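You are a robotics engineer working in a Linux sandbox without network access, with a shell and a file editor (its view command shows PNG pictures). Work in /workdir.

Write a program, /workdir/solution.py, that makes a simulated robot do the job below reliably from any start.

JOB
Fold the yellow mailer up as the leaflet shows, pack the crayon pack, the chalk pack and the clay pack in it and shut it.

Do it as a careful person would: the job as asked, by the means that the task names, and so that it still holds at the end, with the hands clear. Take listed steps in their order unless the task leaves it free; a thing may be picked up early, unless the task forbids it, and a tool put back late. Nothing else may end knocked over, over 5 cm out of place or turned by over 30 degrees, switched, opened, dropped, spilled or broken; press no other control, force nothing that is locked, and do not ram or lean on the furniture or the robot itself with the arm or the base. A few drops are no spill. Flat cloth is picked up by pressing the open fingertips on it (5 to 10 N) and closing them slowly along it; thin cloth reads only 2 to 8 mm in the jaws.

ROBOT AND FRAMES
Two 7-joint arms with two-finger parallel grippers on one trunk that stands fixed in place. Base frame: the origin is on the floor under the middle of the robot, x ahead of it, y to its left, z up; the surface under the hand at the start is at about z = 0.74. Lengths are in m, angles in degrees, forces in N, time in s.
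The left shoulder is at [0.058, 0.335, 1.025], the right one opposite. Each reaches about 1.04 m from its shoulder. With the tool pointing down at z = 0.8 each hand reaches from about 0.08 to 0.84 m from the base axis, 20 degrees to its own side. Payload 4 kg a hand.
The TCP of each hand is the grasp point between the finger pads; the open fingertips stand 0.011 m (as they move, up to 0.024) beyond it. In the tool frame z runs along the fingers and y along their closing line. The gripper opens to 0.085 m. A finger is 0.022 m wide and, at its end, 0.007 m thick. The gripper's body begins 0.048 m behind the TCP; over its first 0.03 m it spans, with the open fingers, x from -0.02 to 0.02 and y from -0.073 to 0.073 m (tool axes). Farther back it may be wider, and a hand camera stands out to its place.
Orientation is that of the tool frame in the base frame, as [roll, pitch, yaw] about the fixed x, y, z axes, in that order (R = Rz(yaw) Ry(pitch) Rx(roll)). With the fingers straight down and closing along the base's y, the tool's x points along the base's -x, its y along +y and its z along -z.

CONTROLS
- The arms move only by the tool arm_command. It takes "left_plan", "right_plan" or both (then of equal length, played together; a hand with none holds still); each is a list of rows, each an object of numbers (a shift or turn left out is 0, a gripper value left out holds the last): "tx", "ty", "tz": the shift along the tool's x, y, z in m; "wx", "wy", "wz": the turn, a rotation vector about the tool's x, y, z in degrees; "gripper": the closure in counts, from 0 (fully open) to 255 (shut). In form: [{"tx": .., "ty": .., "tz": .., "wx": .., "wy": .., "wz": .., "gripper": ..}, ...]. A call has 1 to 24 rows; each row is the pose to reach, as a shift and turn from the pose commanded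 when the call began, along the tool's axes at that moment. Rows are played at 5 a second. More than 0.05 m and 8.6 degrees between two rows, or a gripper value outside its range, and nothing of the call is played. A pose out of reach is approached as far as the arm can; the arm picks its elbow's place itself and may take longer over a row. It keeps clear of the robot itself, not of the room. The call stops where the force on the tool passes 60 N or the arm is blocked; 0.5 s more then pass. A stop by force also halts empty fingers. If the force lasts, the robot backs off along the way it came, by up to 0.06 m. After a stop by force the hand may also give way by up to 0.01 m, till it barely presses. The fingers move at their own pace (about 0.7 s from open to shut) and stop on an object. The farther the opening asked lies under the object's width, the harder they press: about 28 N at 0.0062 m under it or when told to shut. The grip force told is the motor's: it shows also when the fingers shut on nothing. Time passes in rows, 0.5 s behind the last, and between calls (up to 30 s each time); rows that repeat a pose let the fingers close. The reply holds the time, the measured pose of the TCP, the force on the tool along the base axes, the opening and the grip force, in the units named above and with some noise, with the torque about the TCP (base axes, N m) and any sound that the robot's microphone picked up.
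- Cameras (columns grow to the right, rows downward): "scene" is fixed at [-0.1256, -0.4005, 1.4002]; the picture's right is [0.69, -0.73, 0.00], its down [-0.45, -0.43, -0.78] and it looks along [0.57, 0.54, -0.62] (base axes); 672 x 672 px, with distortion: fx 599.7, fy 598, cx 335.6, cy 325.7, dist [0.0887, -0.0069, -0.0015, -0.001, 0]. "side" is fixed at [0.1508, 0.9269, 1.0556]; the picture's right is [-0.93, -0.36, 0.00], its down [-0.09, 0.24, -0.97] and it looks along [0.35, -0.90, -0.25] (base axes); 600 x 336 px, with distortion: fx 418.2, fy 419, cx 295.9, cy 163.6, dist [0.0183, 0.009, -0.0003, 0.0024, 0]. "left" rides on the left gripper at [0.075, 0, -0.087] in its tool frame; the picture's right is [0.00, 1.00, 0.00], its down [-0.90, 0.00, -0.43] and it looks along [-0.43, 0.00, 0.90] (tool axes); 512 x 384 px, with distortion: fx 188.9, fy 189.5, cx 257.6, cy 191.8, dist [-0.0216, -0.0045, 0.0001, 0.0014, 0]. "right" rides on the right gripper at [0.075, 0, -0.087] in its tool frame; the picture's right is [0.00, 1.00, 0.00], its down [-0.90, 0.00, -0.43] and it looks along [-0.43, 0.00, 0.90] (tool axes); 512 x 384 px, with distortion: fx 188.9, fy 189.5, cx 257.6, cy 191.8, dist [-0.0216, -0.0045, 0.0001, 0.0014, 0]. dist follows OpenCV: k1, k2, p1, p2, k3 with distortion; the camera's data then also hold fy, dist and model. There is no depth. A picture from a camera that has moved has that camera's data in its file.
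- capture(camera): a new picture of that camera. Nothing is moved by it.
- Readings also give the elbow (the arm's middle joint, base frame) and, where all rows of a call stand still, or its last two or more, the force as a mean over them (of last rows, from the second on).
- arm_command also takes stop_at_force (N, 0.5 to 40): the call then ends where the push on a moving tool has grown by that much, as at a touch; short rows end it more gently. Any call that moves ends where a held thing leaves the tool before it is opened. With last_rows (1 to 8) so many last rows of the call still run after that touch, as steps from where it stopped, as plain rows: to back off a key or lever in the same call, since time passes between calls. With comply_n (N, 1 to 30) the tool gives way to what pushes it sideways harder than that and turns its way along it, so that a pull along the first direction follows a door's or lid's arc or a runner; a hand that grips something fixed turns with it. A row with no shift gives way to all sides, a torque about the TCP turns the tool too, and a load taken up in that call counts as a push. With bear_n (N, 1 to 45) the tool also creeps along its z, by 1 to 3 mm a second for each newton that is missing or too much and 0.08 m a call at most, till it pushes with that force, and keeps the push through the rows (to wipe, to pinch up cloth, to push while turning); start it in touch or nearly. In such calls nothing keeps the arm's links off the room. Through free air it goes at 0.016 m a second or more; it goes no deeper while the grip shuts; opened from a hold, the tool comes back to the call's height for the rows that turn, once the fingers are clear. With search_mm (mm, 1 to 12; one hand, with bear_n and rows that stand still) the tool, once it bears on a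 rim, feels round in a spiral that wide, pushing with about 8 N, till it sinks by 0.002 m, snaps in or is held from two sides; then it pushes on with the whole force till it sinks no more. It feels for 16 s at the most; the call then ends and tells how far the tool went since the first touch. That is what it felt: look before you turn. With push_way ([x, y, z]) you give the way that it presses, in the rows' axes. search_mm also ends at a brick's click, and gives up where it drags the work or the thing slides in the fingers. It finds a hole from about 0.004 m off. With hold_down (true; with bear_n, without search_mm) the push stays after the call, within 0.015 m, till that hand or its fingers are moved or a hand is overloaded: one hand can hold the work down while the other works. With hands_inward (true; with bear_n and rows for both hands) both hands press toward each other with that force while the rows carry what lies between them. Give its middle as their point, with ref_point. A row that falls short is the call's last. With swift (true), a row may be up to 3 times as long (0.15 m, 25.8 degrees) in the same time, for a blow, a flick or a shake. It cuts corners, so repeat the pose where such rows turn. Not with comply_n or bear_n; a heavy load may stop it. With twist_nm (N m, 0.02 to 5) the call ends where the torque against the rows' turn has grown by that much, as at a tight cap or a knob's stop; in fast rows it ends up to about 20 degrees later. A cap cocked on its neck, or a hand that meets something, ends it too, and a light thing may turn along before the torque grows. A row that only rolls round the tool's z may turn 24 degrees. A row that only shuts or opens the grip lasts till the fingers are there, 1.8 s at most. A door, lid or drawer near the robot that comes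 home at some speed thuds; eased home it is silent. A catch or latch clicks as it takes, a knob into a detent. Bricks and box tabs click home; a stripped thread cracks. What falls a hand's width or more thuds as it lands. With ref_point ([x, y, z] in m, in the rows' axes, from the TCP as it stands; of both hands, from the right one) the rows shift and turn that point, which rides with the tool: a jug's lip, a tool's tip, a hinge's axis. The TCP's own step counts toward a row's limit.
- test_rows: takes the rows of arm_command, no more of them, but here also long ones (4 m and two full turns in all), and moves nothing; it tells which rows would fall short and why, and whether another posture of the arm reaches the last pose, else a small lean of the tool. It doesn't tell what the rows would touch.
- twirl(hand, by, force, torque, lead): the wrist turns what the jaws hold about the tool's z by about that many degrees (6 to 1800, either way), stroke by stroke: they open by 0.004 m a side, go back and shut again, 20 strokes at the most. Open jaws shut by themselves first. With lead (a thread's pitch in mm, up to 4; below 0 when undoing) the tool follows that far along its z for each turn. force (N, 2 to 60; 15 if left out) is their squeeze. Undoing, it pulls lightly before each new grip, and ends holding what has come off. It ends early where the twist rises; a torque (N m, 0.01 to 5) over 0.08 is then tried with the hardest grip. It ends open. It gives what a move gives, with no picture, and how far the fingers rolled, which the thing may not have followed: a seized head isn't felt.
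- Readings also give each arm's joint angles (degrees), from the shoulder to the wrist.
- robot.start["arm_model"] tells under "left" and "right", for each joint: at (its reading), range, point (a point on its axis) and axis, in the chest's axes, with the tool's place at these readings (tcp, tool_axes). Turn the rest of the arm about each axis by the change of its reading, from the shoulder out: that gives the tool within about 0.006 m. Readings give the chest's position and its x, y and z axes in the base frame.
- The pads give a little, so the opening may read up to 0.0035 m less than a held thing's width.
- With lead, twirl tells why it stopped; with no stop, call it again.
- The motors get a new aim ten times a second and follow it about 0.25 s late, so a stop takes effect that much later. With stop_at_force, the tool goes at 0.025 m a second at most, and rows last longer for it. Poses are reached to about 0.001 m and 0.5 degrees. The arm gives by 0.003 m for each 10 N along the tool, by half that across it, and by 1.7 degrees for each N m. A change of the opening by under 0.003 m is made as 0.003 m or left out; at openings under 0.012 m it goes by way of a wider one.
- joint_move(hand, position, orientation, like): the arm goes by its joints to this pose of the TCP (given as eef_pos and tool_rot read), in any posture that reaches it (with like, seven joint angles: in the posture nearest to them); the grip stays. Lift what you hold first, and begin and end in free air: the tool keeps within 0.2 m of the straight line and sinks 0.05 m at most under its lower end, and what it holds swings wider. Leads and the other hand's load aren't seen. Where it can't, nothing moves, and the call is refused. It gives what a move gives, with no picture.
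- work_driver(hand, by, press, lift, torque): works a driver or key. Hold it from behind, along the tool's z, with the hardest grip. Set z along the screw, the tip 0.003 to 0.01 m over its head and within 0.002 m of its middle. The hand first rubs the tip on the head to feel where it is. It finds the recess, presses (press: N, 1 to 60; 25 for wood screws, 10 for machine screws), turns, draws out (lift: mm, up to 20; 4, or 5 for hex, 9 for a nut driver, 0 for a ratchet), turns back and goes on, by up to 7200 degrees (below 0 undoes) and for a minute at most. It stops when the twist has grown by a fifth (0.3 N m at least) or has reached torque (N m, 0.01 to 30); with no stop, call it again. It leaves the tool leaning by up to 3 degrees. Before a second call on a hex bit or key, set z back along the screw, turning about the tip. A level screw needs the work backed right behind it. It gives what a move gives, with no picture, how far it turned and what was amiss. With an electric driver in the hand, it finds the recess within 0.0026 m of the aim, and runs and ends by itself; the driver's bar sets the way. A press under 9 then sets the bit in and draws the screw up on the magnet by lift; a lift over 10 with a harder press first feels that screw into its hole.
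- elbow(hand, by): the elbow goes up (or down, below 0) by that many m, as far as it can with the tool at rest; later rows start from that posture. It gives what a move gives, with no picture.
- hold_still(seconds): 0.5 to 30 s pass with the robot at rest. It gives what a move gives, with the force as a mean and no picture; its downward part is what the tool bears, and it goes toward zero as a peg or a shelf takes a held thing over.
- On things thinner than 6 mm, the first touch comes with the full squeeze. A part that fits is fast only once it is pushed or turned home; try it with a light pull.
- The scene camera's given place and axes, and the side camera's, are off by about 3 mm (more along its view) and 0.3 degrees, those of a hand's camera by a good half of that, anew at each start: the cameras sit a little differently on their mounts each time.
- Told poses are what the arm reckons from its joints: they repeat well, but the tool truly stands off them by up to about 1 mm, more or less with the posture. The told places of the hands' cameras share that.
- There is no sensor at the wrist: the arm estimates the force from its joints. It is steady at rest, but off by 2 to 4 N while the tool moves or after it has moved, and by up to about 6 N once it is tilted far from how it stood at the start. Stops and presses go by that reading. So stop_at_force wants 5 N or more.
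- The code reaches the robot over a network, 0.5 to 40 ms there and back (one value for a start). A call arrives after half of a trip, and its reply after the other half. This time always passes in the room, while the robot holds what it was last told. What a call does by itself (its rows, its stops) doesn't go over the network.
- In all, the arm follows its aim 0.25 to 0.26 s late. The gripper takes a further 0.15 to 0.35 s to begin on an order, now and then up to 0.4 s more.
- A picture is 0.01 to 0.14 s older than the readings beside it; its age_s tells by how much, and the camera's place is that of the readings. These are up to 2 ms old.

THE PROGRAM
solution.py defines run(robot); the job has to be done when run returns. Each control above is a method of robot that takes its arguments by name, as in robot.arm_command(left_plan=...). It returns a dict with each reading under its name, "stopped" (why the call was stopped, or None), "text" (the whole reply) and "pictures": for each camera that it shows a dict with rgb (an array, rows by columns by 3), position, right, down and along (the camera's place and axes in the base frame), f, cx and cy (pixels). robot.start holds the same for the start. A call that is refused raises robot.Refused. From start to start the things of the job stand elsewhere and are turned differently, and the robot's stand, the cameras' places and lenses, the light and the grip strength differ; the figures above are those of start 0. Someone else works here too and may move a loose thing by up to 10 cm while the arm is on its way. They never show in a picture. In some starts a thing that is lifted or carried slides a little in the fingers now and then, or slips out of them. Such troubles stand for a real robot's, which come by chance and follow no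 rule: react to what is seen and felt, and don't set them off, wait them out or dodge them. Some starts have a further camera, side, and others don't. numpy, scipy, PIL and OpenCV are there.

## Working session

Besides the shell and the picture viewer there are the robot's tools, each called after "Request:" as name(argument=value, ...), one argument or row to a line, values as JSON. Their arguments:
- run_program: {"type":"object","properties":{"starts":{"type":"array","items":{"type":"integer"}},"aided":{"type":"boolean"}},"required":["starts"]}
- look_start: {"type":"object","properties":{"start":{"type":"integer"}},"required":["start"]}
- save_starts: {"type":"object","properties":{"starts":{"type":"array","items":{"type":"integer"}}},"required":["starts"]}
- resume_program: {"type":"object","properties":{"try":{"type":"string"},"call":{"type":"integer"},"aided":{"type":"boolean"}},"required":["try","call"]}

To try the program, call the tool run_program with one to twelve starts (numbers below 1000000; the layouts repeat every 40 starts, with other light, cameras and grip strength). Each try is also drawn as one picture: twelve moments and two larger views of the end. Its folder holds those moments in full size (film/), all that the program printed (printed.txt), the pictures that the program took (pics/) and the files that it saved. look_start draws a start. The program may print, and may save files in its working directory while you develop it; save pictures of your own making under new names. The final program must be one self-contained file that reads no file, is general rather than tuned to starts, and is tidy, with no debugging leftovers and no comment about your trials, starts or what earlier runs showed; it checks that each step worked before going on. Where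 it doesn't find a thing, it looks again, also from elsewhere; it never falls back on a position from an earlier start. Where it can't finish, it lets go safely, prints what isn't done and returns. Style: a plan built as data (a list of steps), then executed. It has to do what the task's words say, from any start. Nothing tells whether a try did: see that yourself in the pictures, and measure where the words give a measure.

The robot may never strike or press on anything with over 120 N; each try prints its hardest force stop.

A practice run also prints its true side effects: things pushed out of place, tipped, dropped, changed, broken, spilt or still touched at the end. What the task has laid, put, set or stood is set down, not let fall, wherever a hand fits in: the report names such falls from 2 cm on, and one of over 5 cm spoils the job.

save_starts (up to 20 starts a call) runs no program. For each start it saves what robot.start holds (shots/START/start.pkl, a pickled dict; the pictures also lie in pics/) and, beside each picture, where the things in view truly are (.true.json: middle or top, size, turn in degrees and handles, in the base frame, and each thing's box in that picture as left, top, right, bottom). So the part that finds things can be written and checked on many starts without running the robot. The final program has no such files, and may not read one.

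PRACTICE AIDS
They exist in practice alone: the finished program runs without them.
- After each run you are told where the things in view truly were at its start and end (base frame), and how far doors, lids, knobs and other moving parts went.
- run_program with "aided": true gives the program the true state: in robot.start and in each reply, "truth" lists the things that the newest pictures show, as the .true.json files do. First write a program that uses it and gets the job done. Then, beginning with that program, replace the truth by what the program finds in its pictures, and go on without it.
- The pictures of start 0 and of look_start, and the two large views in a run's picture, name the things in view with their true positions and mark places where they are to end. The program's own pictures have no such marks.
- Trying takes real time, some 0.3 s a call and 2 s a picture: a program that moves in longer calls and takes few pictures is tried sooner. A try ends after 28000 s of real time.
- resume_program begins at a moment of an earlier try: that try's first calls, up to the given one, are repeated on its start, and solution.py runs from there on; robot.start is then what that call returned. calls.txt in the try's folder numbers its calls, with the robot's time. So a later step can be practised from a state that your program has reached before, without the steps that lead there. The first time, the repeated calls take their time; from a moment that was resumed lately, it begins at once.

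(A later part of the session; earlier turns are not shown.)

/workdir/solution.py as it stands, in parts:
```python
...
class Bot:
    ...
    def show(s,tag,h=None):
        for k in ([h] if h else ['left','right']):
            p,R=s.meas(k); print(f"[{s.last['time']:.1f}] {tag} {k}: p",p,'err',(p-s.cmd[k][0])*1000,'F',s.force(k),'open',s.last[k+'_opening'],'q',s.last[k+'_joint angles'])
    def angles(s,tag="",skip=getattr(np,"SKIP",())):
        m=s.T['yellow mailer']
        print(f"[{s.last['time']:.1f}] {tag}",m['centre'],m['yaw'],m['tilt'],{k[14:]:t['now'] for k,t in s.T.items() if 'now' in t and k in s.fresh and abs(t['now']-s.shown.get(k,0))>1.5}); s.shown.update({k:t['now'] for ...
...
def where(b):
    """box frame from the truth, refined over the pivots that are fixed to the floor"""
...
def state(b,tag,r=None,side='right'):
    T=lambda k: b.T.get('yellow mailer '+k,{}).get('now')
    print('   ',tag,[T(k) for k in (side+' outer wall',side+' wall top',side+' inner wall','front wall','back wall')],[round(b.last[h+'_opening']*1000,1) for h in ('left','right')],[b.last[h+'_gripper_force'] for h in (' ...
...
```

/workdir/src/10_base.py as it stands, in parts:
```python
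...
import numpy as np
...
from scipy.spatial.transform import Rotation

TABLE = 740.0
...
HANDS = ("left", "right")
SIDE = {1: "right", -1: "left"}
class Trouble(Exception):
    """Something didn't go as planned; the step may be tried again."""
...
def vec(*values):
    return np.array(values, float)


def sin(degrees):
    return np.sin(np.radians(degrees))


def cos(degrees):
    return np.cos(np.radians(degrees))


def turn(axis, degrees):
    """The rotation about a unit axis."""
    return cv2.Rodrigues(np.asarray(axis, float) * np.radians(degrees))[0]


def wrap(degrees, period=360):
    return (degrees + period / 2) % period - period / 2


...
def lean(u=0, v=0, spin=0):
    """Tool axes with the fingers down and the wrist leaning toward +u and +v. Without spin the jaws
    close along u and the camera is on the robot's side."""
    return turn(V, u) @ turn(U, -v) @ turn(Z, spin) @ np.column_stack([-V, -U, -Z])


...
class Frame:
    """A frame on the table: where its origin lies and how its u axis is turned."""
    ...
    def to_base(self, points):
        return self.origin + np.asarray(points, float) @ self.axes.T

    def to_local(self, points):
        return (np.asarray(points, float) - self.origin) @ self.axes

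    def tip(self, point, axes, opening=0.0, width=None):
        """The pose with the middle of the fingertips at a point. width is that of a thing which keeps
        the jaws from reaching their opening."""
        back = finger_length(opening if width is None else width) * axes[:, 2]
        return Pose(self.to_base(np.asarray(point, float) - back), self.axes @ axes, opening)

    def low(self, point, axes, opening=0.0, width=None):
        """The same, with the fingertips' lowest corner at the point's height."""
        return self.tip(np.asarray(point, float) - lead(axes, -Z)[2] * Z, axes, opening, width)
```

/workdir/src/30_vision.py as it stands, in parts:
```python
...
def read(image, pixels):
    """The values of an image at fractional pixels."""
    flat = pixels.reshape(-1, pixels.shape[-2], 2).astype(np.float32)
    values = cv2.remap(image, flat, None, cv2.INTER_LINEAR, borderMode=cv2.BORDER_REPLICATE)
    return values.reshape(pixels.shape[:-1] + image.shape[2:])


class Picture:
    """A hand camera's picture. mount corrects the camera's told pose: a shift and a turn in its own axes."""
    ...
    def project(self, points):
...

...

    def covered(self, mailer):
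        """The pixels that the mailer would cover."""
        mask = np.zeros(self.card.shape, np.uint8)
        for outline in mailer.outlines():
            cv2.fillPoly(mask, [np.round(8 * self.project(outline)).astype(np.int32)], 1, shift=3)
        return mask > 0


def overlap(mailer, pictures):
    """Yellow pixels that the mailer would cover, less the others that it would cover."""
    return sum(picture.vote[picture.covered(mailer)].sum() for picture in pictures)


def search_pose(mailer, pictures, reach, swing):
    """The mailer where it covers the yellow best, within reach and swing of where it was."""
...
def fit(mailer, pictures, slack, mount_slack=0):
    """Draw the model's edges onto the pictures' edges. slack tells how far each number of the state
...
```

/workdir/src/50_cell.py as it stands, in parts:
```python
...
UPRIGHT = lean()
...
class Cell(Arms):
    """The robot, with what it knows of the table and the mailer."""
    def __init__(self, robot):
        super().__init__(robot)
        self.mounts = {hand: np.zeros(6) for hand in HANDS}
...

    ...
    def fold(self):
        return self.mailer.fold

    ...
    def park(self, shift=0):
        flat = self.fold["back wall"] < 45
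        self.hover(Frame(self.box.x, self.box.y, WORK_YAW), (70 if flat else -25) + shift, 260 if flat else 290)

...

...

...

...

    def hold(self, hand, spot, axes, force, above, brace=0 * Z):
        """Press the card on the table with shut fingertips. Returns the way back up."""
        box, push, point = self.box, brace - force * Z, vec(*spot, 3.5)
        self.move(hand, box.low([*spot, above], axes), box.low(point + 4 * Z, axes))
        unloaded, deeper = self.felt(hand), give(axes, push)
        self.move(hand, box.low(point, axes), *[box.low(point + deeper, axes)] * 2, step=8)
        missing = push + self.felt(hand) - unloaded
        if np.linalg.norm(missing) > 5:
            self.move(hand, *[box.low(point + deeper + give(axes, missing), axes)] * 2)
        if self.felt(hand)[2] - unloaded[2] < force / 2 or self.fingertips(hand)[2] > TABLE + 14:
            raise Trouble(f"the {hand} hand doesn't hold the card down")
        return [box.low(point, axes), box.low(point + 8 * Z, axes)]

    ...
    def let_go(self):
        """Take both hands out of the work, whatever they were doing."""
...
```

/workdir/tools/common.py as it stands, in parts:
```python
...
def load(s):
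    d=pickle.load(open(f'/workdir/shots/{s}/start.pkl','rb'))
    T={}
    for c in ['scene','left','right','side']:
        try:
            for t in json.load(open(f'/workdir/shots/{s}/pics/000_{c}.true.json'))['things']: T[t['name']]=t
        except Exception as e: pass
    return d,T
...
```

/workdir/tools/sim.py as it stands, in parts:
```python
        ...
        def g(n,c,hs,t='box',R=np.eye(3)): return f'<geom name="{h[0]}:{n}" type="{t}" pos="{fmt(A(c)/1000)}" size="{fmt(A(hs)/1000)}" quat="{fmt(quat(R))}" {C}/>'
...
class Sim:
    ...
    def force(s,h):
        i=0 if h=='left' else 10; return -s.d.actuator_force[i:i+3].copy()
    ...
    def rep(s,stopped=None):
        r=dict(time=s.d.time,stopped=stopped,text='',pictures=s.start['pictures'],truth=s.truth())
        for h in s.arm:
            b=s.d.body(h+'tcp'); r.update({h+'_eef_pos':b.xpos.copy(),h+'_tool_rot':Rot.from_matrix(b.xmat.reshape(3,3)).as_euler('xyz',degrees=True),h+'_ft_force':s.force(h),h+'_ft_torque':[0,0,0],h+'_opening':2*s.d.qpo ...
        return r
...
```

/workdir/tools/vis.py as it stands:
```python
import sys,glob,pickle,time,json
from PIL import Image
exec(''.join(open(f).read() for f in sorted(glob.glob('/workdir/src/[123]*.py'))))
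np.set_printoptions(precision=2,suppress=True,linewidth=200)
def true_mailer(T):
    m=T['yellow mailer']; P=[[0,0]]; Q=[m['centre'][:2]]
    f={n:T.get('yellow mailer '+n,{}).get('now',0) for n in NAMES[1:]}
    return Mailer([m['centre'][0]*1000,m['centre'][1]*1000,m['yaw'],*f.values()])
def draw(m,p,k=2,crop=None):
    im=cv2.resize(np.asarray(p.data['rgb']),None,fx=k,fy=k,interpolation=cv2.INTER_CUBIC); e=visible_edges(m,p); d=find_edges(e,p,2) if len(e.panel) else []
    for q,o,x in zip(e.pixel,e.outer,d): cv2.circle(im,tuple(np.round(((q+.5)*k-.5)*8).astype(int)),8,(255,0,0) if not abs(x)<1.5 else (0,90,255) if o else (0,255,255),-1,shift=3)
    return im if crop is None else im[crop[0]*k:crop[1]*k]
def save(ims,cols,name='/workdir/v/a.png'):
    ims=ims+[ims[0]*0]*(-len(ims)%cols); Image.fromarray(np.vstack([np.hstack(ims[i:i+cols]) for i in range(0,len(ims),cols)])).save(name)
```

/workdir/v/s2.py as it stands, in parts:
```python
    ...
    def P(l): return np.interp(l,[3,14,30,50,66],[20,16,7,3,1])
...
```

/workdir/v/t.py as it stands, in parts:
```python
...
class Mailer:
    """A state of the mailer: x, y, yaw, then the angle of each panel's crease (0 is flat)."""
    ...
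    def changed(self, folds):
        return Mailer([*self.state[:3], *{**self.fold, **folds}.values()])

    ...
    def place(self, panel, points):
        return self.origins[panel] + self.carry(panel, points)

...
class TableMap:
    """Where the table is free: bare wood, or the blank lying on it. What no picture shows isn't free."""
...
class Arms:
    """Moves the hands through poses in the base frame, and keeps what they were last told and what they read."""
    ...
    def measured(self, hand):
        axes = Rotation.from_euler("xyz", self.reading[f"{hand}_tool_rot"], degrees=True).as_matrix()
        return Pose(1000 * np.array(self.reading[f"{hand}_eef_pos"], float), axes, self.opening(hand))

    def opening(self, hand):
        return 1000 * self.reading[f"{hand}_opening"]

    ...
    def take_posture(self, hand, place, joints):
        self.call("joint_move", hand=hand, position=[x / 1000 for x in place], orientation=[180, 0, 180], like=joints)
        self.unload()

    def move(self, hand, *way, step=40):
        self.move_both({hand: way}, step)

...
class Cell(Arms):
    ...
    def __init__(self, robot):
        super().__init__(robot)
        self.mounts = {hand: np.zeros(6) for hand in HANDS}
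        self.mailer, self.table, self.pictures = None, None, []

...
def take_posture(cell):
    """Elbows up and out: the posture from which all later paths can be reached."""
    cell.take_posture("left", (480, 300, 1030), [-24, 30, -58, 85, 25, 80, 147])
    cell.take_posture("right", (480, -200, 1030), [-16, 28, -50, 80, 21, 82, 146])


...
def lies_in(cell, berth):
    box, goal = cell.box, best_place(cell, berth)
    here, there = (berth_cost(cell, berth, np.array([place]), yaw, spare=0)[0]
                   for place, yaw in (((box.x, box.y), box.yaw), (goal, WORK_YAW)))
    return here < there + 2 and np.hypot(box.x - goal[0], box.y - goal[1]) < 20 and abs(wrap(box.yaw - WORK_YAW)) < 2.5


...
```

```bash
cd /workdir; cat > src/32_track.py <<'E'
def scan_crease(mailer, pictures, name, angles):
    """The mailer with one crease at the angle that explains the pictures best."""
    likely = mailer.fold[name]
    return max((mailer.changed({name: angle}) for angle in angles),
               key=lambda model: overlap(model, pictures) - 1.5 * abs(model.fold[name] - likely))


def track(mailer, pictures, changed):
    """Follow the mailer from its likely state to the one in the pictures."""
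    slack = vec(10, 10, 5, *[12 if name in changed else 4 for name in NAMES[1:]])
    results = []
    for reach, swing in ((20, 6), (140, 42)):
        model = search_pose(mailer, pictures, reach, swing)
        for name in NAMES:
            if name in changed:
                model = scan_crease(model, pictures, name, range(0, 120, 3))
        results.append(fit(model, pictures, slack))
        if results[-1][1] > 0.75:
            break
    return max(results, key=lambda result: result[1])


E
cat > src/36_packs.py <<'E'
# Each pack's colour: its strongest channel, and by what factor that passes the other two.
PACK_COLOURS = {"crayon pack": (0, 1.9), "chalk pack": (2, 1.3), "clay pack": (1, 1.25)}
PACK_LENGTH, PACK_WIDTH, PACK_HEIGHT = 78.0, 42.0, 17.0
PACK_CORNERS = np.array(list(product((-0.5, 0.5), (-0.5, 0.5), (0, 1)))) * (PACK_WIDTH, PACK_LENGTH, PACK_HEIGHT)
ALL_ROUND = np.array([(cos(angle), sin(angle)) for angle in range(0, 360, 15)]).T
Pack = namedtuple("Pack", "frame base misfit")


def colour_patches(picture, name):
    """The hulls of the patches in a pack's colour, largest first."""
    channel, factor = PACK_COLOURS[name]
    others = np.delete(picture.rgb, channel, 2).max(2)
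    mask = (picture.rgb[..., channel] > np.maximum(factor * others, others + 12)).astype(np.uint8)
    contours = cv2.findContours(mask, cv2.RETR_EXTERNAL, cv2.CHAIN_APPROX_SIMPLE)[0]
    return [cv2.convexHull(contour)[:, 0].astype(float)
            for contour in sorted(contours, key=cv2.contourArea, reverse=True)[:5] if cv2.contourArea(contour) > 60]


def find_pack(name, pictures, base_at):
    """The best fit of a pack lying flat, its length along v, to a patch of its colour; None if there is
    no such patch. base_at tells how far over the table a pack would lie at a place."""
    packs = []
    for picture in pictures:
        for hull in colour_patches(picture, name):
            top = picture.on_level(hull, TABLE + PACK_HEIGHT)
            centre, sides, angle = cv2.minAreaRect(top[:, :2].astype(np.float32))
            if not (25 < min(sides) < 75 and 55 < max(sides) < 115):
                continue
            base, extent = base_at(vec(*centre, TABLE)), (hull @ ALL_ROUND).max(0) + 0.4

            def misses(pose):
                return (picture.project(Frame(*pose).to_base(PACK_CORNERS + base * Z)) @ ALL_ROUND).max(0) - extent

            result = least_squares(misses, [*centre, angle + 90 * (sides[0] > sides[1])], loss="soft_l1")
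            pixel_size = np.linalg.norm(top.mean(0) - picture.eye) / picture.data["f"]
            packs.append(Pack(Frame(*result.x), base, pixel_size * np.sqrt(np.mean(result.fun ** 2))))
    return min(packs, key=lambda pack: pack.misfit, default=None)


E
python3 - <<'E'
s=open('/workdir/src/30_vision.py').read()
s=s.replace('''    def covered(self, mailer):''','''    def on_level(self, pixels, z):
        """The points at a height that some pixels show."""
        f, centre = self.data["f"], (self.data["cx"] - 0.5, self.data["cy"] - 0.5)
        lens = np.array([(f, 0, centre[0]), (0, self.data.get("fy", f), centre[1]), (0, 0, 1)])
        slopes = cv2.undistortPoints(pixels[:, None], lens, np.array(self.data.get("dist", [0] * 5), float))[:, 0]
        rays = np.pad(slopes, ((0, 0), (0, 1)), constant_values=1) @ self.axes.T
        return self.eye + rays * (z - self.eye[2]) / np.minimum(rays[:, 2:], -0.05)

    def covered(self, mailer):''')
open('/workdir/src/30_vision.py','w').write(s)
s=open('/workdir/src/10_base.py').read()
s=s.replace("from scipy.spatial","from scipy.optimize import least_squares\nfrom scipy.spatial")
open('/workdir/src/10_base.py','w').write(s)
s=open('/workdir/src/50_cell.py').read()
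s=s.replace("self.mailer, self.table, self.pictures = None, None, []","self.mailer, self.table, self.pictures, self.attempt = None, None, [], 0")
s=s.replace('''    def hold(self, hand,''','''    def inside(self, point):
        u, v, _ = self.box.to_local(point)
        return abs(u) < 86 and abs(v) < 48

    def base_at(self, point):
        """How far over the table a pack lies at a point: in the mailer, on the tray or on the table itself."""
        return 2 * HALF_CARD if self.inside(point) else 5.0 if self.table.gap(point[None])[0] < 0 else 0.0

    def find(self, name, pictures):
        return find_pack(name, pictures, self.base_at)

    def hold(self, hand,''')
open('/workdir/src/50_cell.py','w').write(s)
E
cat > src/75_pack.py <<'E'
# ---------------------------------------------------------------- packing

CARRYING = lean(0, -22)
GRIP = 38


def over_pack(frame, u, z, opening, v=0):
    return frame.low([u, v + 3, z], CARRYING, opening, width=0)


def search_pack(cell, name):
    pack = cell.find(name, cell.pictures)
    for u, v in ((330, 40), (330, -60), (330, 140), (480, 40)):
        if pack and pack.misfit < 4:
            break
        cell.move("right", cell.box.tip([u, v, 290], UPRIGHT))
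        pack = cell.find(name, [cell.capture("right")])
    if not pack:
        raise Trouble(f"the {name} is nowhere to be seen")
    return pack


def grasp_frame(pack):
    """Of the two ways round, the one that the right wrist can turn to."""
    return Frame(pack.frame.x, pack.frame.y, pack.frame.yaw % 180 - 180 - 180 * (pack.frame.yaw % 180 > 100))


def pick_pack(cell, name):
    pack = search_pack(cell, name)
    for _ in range(4):
        frame = grasp_frame(pack)
        cell.move("right", over_pack(frame, 0, 130, 62))
        pack = cell.find(name, [cell.capture("right")]) or search_pack(cell, name)
        if np.hypot(pack.frame.x - frame.x, pack.frame.y - frame.y) < 12:
            break
    frame = grasp_frame(pack)
    cell.move("right", over_pack(frame, 0, pack.base + 30, 62))
    cell.capture("right")
    cell.move("right", over_pack(frame, 0, pack.base + 4, 62), step=12)
    cell.move("right", *[over_pack(frame, 0, pack.base + 4, GRIP)] * 4)
    cell.move("right", over_pack(frame, 0, pack.base + 25, GRIP), step=12)
    cell.capture("right")
    if not GRIP + 1.5 < cell.opening("right") < PACK_WIDTH + 4:
        raise Trouble(f"the {name} isn't between the jaws")
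    cell.move("right", over_pack(frame, 0, 95, GRIP))


def put_pack(cell, name, s):
    """Lay a pack in the mailer. One for a side is set down near the middle, where the jaws have room,
    and pushed over; the middle one is let go just above the floor, between the others."""
    box, u = cell.box, 20 * s
    cell.move("left", box.tip([-200, -25, 290], UPRIGHT))
    pick_pack(cell, name)
    cell.move("right", over_pack(box, 170, 100, GRIP, -70), over_pack(box, u / 2, 90, GRIP, -70))
    cell.capture("right")
    if cell.opening("right") < GRIP + 1.5:
        raise Trouble(f"the {name} has slipped out")
    z = 7.3 if s else 15.5
    cell.move("right", over_pack(box, u / 2, 80, GRIP))
    cell.move("right", over_pack(box, u / 2, 50, GRIP), over_pack(box, u, 25, GRIP), step=20)
    cell.move("right", over_pack(box, u, z, GRIP), step=6)
    cell.move("right", *[over_pack(box, u, z, 50)] * 3)
    cell.move("right", over_pack(box, u, 30, 50), step=12)
    if s:
        cell.move("right", *[over_pack(box, -u, 30, 0)] * 3)
        cell.move("right", over_pack(box, -u, 6, 0), *[over_pack(box, 20 * s, 6, 0)] * 2, over_pack(box, 0, 8, 0), step=12)
    cell.move("right", over_pack(box, 0, 70, 50 * (s == 0)), over_pack(box, 0, 100, 50 * (s == 0), -70),
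              over_pack(box, 150, 200, 0, -70))


def is_packed(cell, name):
    pack = cell.find(name, cell.pictures)
    return bool(pack) and cell.inside(pack.frame.origin)


E
cat > src/90_plan.py <<'E'
# ---------------------------------------------------------------- the plan

Step = namedtuple("Step", "name act arguments likely check")
# act(cell, *arguments) does the step; likely holds the angles at which creases should then rest;
# check(cell) tells from the newest look whether the step is done.


def placing(name, berth):
    return Step(name, drag, (berth,), {}, lambda cell: lies_in(cell, berth))


def folding(name, act, arguments, goals, also=None):
    """goals gives each crease its least, likely and greatest angle; also, other creases that move."""
    likely = {**(also or {}), **{crease: angles[1] for crease, angles in goals.items()}}
    return Step(name, act, arguments, likely,
                lambda cell: all(low <= cell.fold[crease] <= high for crease, (low, _, high) in goals.items()))


def packing(name, s):
    return Step(f"pack the {name}", put_pack, (name, s), {}, lambda cell: is_packed(cell, name))


PLAN = [
    placing("lay the blank straight", FOR_LIFTING),
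    *[folding(f"crease the {side} inner wall", lift_side, (s,), {f"{side} inner wall": (13, 20, 60)})
      for s, side in SIDE.items()],
    folding("crease the tuck flap", lift_tuck, (), {"tuck flap": (13, 19, 60)}),
    placing("bring the front wall onto the table", FOR_WALLS),
    folding("crease the front wall", lift_front, (), {"front wall": (11, 17, 60)}),
    folding("fold the front wall up", fold_front, (), {"front wall": (68, 78, 100)}),
    folding("fold the back wall up", fold_back, (), {"back wall": (68, 78, 100)}, {"lid": 0}),
    placing("bring the mailer within reach", FOR_SIDES),
    *[folding(f"fold the {side} {wall} ear in", fold_ear, (s, wall), {f"{side} {wall} ear": (78, 90, 110)},
              {f"{wall} wall": 68}) for s, side in SIDE.items() for wall in ("front", "back")],
    folding("push the walls upright", raise_walls, (), {"front wall": (72, 76, 92), "back wall": (72, 76, 92)}),
    *[step for s, side in SIDE.items() for step in (
        folding(f"roll the {side} side over", roll_side, (s,), {f"{side} inner wall": (35, 55, 110)},
                {f"{side} outer wall": 40, f"{side} wall top": 60}),
        folding(f"lock the {side} side", lock_side, (s,), {f"{side} outer wall": (84, 90, 96)},
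                {f"{side} wall top": 93, f"{side} inner wall": 86, "front wall": 88, "back wall": 88}))],
    *[folding(f"fold the {side} wing in", fold_wing, (s,), {f"{side} lid wing": (80, 90, 110)}, {"lid": 0})
      for s, side in SIDE.items()],
    packing("crayon pack", -1),
    packing("chalk pack", 1),
    packing("clay pack", 0),
    folding("fold the tuck flap", fold_tuck, (), {"tuck flap": (48, 58, 90)}, {"lid": 0}),
    folding("shut the lid", shut_lid, (), {"lid": (86, 91, 97)}, {"tuck flap": 88}),
]
ATTEMPTS = 3


def carry_out(cell, step):
    """Do a step and look whether it worked; try again where it didn't."""
    for cell.attempt in range(ATTEMPTS):
        if step.check(cell):
            return
        try:
            step.act(cell, *step.arguments)
        except Trouble as trouble:
            print(f"Trouble with '{step.name}': {trouble}")
            cell.let_go()
        cell.look(step.likely)
    if not step.check(cell):
        raise Trouble(f"'{step.name}' didn't work in {ATTEMPTS} attempts")


def run(robot):
    cell, steps = Cell(robot), list(PLAN)
    try:
        take_posture(cell)
        survey(cell)
        cell.look({})
        while steps:
            carry_out(cell, steps[0])
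            print("Done:", steps.pop(0).name)
    except Trouble as trouble:
        cell.let_go()
        print(f"Stopped: {trouble}. Not done: {'; '.join(step.name for step in steps)}.")
E
cat > dev/aid.py <<'E'


# ================= PRACTICE ADD-ON (never in the final file) =================
import pickle, time
np.set_printoptions(precision=1, suppress=True, linewidth=200)
AID = globals().get('AID', 'truth')   # 'truth': control by truth, 'vision': only log, 'sim': surrogate
TRUTH, LOG, NOW = {}, [], dict(step='start')
SHORT = {n: ''.join(w[0] for w in n.split()) for n in NAMES[1:]}
SHORT.update({'lid': 'lid', 'tuck flap': 'tuck'})
_call, _look, _capture, _carry, _init = Arms.call, Cell.look, Cell.capture, carry_out, Arms.__init__
def absorb(rep):
    tr = rep.get('truth')
    if tr:
        for t in (tr['things'] if isinstance(tr, dict) else tr): TRUTH[t['name']] = dict(t, at=rep['time'], n=len(LOG))
def init(self, robot): _init(self, robot); self.calls = 0; absorb(robot.start)
def call(self, control, **a):
    r = _call(self, control, **a); absorb(r); self.calls += 1
    if r.get('stopped') or 'click' in r['text'] or 'thud' in r['text'] or 'out of reach' in r['text']:
        print(f"   [{self.calls}]", ' | '.join(l[:150] for l in r['text'].split('\n') if any(k in l for k in ('stopped', 'heard', 'out of reach'))))
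    if control == 'arm_command':
        for h in HANDS: NOW['peak'] = max(NOW.get('peak', 0), np.linalg.norm(self.force(h)))
    return r
def true_state(cell, since):
    m = TRUTH['yellow mailer']; P = [[0, 0]]; Q = [m['centre'][:2]]
    for k, p in {'back wall': (0, 49), 'front wall': (0, -49), 'right outer wall': (93.4, 0), 'left outer wall': (-93.4, 0)}.items():
        t = TRUTH.get('yellow mailer ' + k)
        if t and t['at'] >= since and 'pivot' in t: P.append(p); Q.append(t['pivot'][:2])
    c = (np.array(Q) * 1000 - np.array(P) @ turn(Z, m['yaw'])[:2, :2].T).mean(0)
    f = [TRUTH['yellow mailer ' + n]['now'] if TRUTH.get('yellow mailer ' + n, {'at': -1})['at'] >= since else np.nan for n in NAMES[1:]]
    return np.array([*c, m['yaw'], *f])
def capture(self, hand):
    p = _capture(self, hand)
    LOG.append(dict(kind='pic', step=NOW['step'], hand=hand, data={**p.data, 'rgb': cv2.imencode('.png', np.asarray(p.data['rgb']))[1]}, mount=p.mount, tcp=tuple(self.measured(hand)), packs={k: TRUTH.get(k) for k in PACK_COLOURS}))
    return p
def look(self, likely):
    before = self.mailer; t0 = self.reading['time']; prior = before.changed(likely); q = 1; cpu = time.time()
    if AID == 'sim': self.mailer = prior; self.park(); seen = None
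    elif AID == 'truth':
        self.mailer = prior; self.park(); t0 = self.reading['time']; self.pictures = [self.capture(h) for h in HANDS]; seen, q = track(prior, self.pictures, likely)
    else: _look(self, likely); seen = self.mailer
    true = true_state(self, t0) if 'yellow mailer' in TRUTH else None
    LOG.append(dict(kind='look', step=NOW['step'], before=before.state, likely=dict(likely), true=true, seen=seen and seen.state, calls=self.calls))
    if AID != 'vision':
        s = np.where(np.isfinite(true), true, (seen or prior).state)
        if seen and q > 0.7 and np.abs(seen.state[:3] - true[:3]).max() < 2.5: s[:3] = seen.state[:3]
        self.mailer = Mailer(s)
    s = self.mailer.state; ref = true if true is not None else s
    print(f"[{self.calls} {self.reading['time']:.0f}s F{NOW.pop('peak', 0):.0f}] {NOW['step']}:", ref[:3], ' '.join(f"{SHORT[n]}={a:.0f}" for n, a, b in zip(NAMES[1:], ref[3:], before.state[3:]) if abs(a - b) > 2.5),
          *([f"| q{q:.2f}", (seen.state - true)[:3], ' '.join(f"{SHORT[n]}{d:+.0f}" for n, d in zip(NAMES[1:], (seen.state - true)[3:]) if abs(d) > 4)] if seen and true is not None else []), flush=True)
    if 'pack' in NOW['step']: print('    packs', *[np.r_[self.box.to_local(1000 * np.array(t['centre'])), wrap(t['yaw'] - self.box.yaw - 90, 180), t['tilt']].round() for t in map(TRUTH.get, PACK_COLOURS) if t])
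    if AID != 'sim': pickle.dump((LOG, self.table and vars(self.table)), open('log.pkl', 'wb'))
def carry_out(cell, step): NOW['step'] = step.name; _carry(cell, step)
Arms.call, Cell.look, Cell.capture, Arms.__init__ = call, look, capture, init
_print = print
def print(*a, **k):
    if a[0] != 'Done:': _print(*a, **k)
def resume(robot, first, last=None):
    """Go on from a moment of an earlier try, with the step whose name begins with first."""
    cell = Cell(robot); names = [s.name for s in PLAN]; i = next(k for k, n in enumerate(names) if n.startswith(first)); j = next(k for k, n in enumerate(names) if n.startswith(last)) + 1 if last else None
    f = {}
    for s in PLAN[:i]: f.update(s.likely)
    m = TRUTH['yellow mailer']; cell.mailer = Mailer([1000 * m['centre'][0], 1000 * m['centre'][1], m['yaw']] + [0] * 16).changed(f)
    cell.table = TableMap.__new__(TableMap); cell.table.edge = globals().get('EDGE', 230); cell.table.distance = np.full((290, 380), 99, np.float32); cell.table.distance[:, :int((globals().get('TRAY', -60) + 450) / 3)] = -9
    cell.mounts.update(globals().get('MOUNTS', {}))
    try:
        cell.look({})
        for s in PLAN[i:j]: carry_out(cell, s)
    except Trouble as t: cell.let_go(); print('Stopped:', t)
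    return cell
if AID == 'sim':
    def survey(cell):
        m = TRUTH['yellow mailer']; cell.mailer = Mailer([1000 * m['centre'][0], 1000 * m['centre'][1], m['yaw']] + [0] * 16)
    def find(self, name, pictures): t = TRUTH[name]; return Pack(Frame(1000 * t['centre'][0], 1000 * t['centre'][1], t['yaw'] + 90), 5, 0)
    Cell.find = find; Cell.capture = lambda s, h: None
E
cat > tools/b.sh <<'E'
#!/bin/bash
# tools/b.sh final | truth | vision [extra.py] : build solution.py from src/
cd /workdir
if [ "$1" = final ]; then cat src/*.py > solution.py; else (cat src/*.py; echo "AID='$1'"; cat dev/aid.py $2) > solution.py; fi
python3 -m py_compile solution.py
E
cat > tools/g.sh <<'E'
#!/bin/bash
# tools/g.sh START extra.py [lines] : surrogate run of src/ + dev/aid.py + extra.py
cd /workdir; (cat src/*.py; echo "AID='sim'"; cat dev/aid.py $2) > v/t_$$.py
python3 tools/sim.py $1 v/t_$$.py 2>&1 | sed -e "s/'//g" | cut -c1-200 | head -${3:-60}; rm v/t_$$.py
E
chmod +x tools/*.sh; cat > v/m.py <<'E'
SIM=dict(box=(0.36,0.215,-95),stiff=0.75)
def run(robot): resume(robot,'lay')
E
tools/g.sh 34 v/m.py 90
cat > v/t3.py <<'E'
exec(open('/workdir/tools/vis.py').read())
for f in sorted(glob.glob('runs/057*/shots.pkl')):
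    S,T=pickle.load(open(f,'rb')); P=[Picture(HANDS[i%2],d,np.zeros(6)) for i,d in enumerate(S)]; o=[]
    for n in PACK_COLOURS:
        p=find_pack(n,[P[3]],lambda p:5.); t=T[n]
        o.append(p and np.r_[p.frame.x-1000*t['centre'][0],p.frame.y-1000*t['centre'][1],wrap(p.frame.yaw-90-t['yaw'],180),p.misfit].round(1))
    print(f[13:16],*o)
E
python3 v/t3.py
```

```text
[1 2s F0] start: [360. 215. -95.] 
[7 9s F16] lay the blank straight: [385.3 213.9 -94.9] 
   ## call 20 [] {r:wedge>right inner wall: 3.6}
   ## call 21 [] {r:wedge>right inner wall: 2.5}
[24 26s F31] crease the right inner wall: [385.4 213.9 -94.9] riw=13
   ## call 37 [] {l:wedge>left inner wall: 3.3}
   ## call 38 [] {l:wedge>left inner wall: 2.5}
[41 44s F31] crease the left inner wall: [385.5 213.9 -94.9] liw=13
[60 63s F46] crease the tuck flap: [385.5 211.6 -94.2] tuck=23
[77 81s F47] crease the front wall: [385.2 211.8 -94.2] fw=16
[86 96s F53] fold the front wall up: [385.  212.  -94.2] fw=74
   ## call 94 [] {l:link>tuck flap: 2.5}
   ## call 95 [] {l:link>tuck flap: 2.2}
   ## call 98 [] {r:wedge>right lid wing: 5.0}
   ## call 99 [] {r:wedge>right lid wing: 3.5}
[102 126s F32] fold the back wall up: [385.4 211.8 -94.4] fw=54 bw=44 lid=74 tuck=-10
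[118 157s F33] fold the back wall up: [386.2 211.7 -94.7] 
[134 187s F33] fold the back wall up: [387.  211.6 -95.1] 
Stopped: fold the back wall up didnt work in 3 attempts
sim 137 calls 190 s; real 52 hardest 53
t0/ [-0.5 -2.1  2.3  3.5] [-0.2 -1.8  0.8  2.5] [ 0.5 -1.   0.4  2.6]
t15 [ 0.6 -2.5  1.4  3.2] [ 1.5 -1.8 -0.5  3.4] [ 1.3 -0.9 -0.2  2.9]
t16 [-1.9  1.   0.6  3. ] [-1.8  0.7 -0.2  2.2] [-1.3  0.7  0.8  2.9]
t2/ [1.  0.6 1.1 3.1] [1.3 0.2 0.2 2.8] [ 0.5  0.3 -0.1  2.6]
t26 [ 1.4 -1.5  1.1  3.1] [ 0.8 -0.6  0.6  2.5] [ 0.4 -0.8 -0.6  2.1]
t28 [ 0.3 -1.1  1.5  2.6] [-0.4 -1.  -0.7  2.5] [-0.3 -1.7  1.1  2.7]
t39 [ 1.  -0.5  2.   8.6] [ 2.6 -1.8 -0.   1.9] [ 5.  -2.3  3.3  3.8]
t4/ [ 0.6 -0.2  1.2  3.6] [ 0.6 -0.2  0.8  2.8] [ 1.3 -0.   0.7  2.7]
t7/ [3.2 1.  2.1 4.3] [3.  1.2 0.6 3.3] [2.4 1.  0.4 3. ]
t8/ [-1.3  0.   0.9  2.8] [-0.3 -0.   1.1  3.2] [0.1 0.3 0.2 3.6]
```

```bash
cd /workdir; ls; wc -l src/*.py dev/*.py
```

```text
__pycache__
dev
pics
runs
shots
solution.py
src
start0
tools
v
   113 src/10_base.py
   111 src/20_model.py
   180 src/30_vision.py
    22 src/32_track.py
    32 src/34_table.py
    39 src/36_packs.py
    92 src/40_arms.py
   100 src/50_cell.py
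   222 src/60_flat.py
   120 src/70_sides.py
    75 src/75_pack.py
    94 src/80_lid.py
    78 src/90_plan.py
    32 dev/ab.py
    74 dev/aid.py
    18 dev/blank.py
    36 dev/c.py
    19 dev/e1.py
    18 dev/e2.py
    19 dev/e3.py
    30 dev/kin.py
   152 dev/lib.py
     2 dev/main.py
    36 dev/old_side.py
    42 dev/old_side2.py
   207 dev/s.py
    29 dev/shape.py
     7 dev/x.py
  1999 total
```

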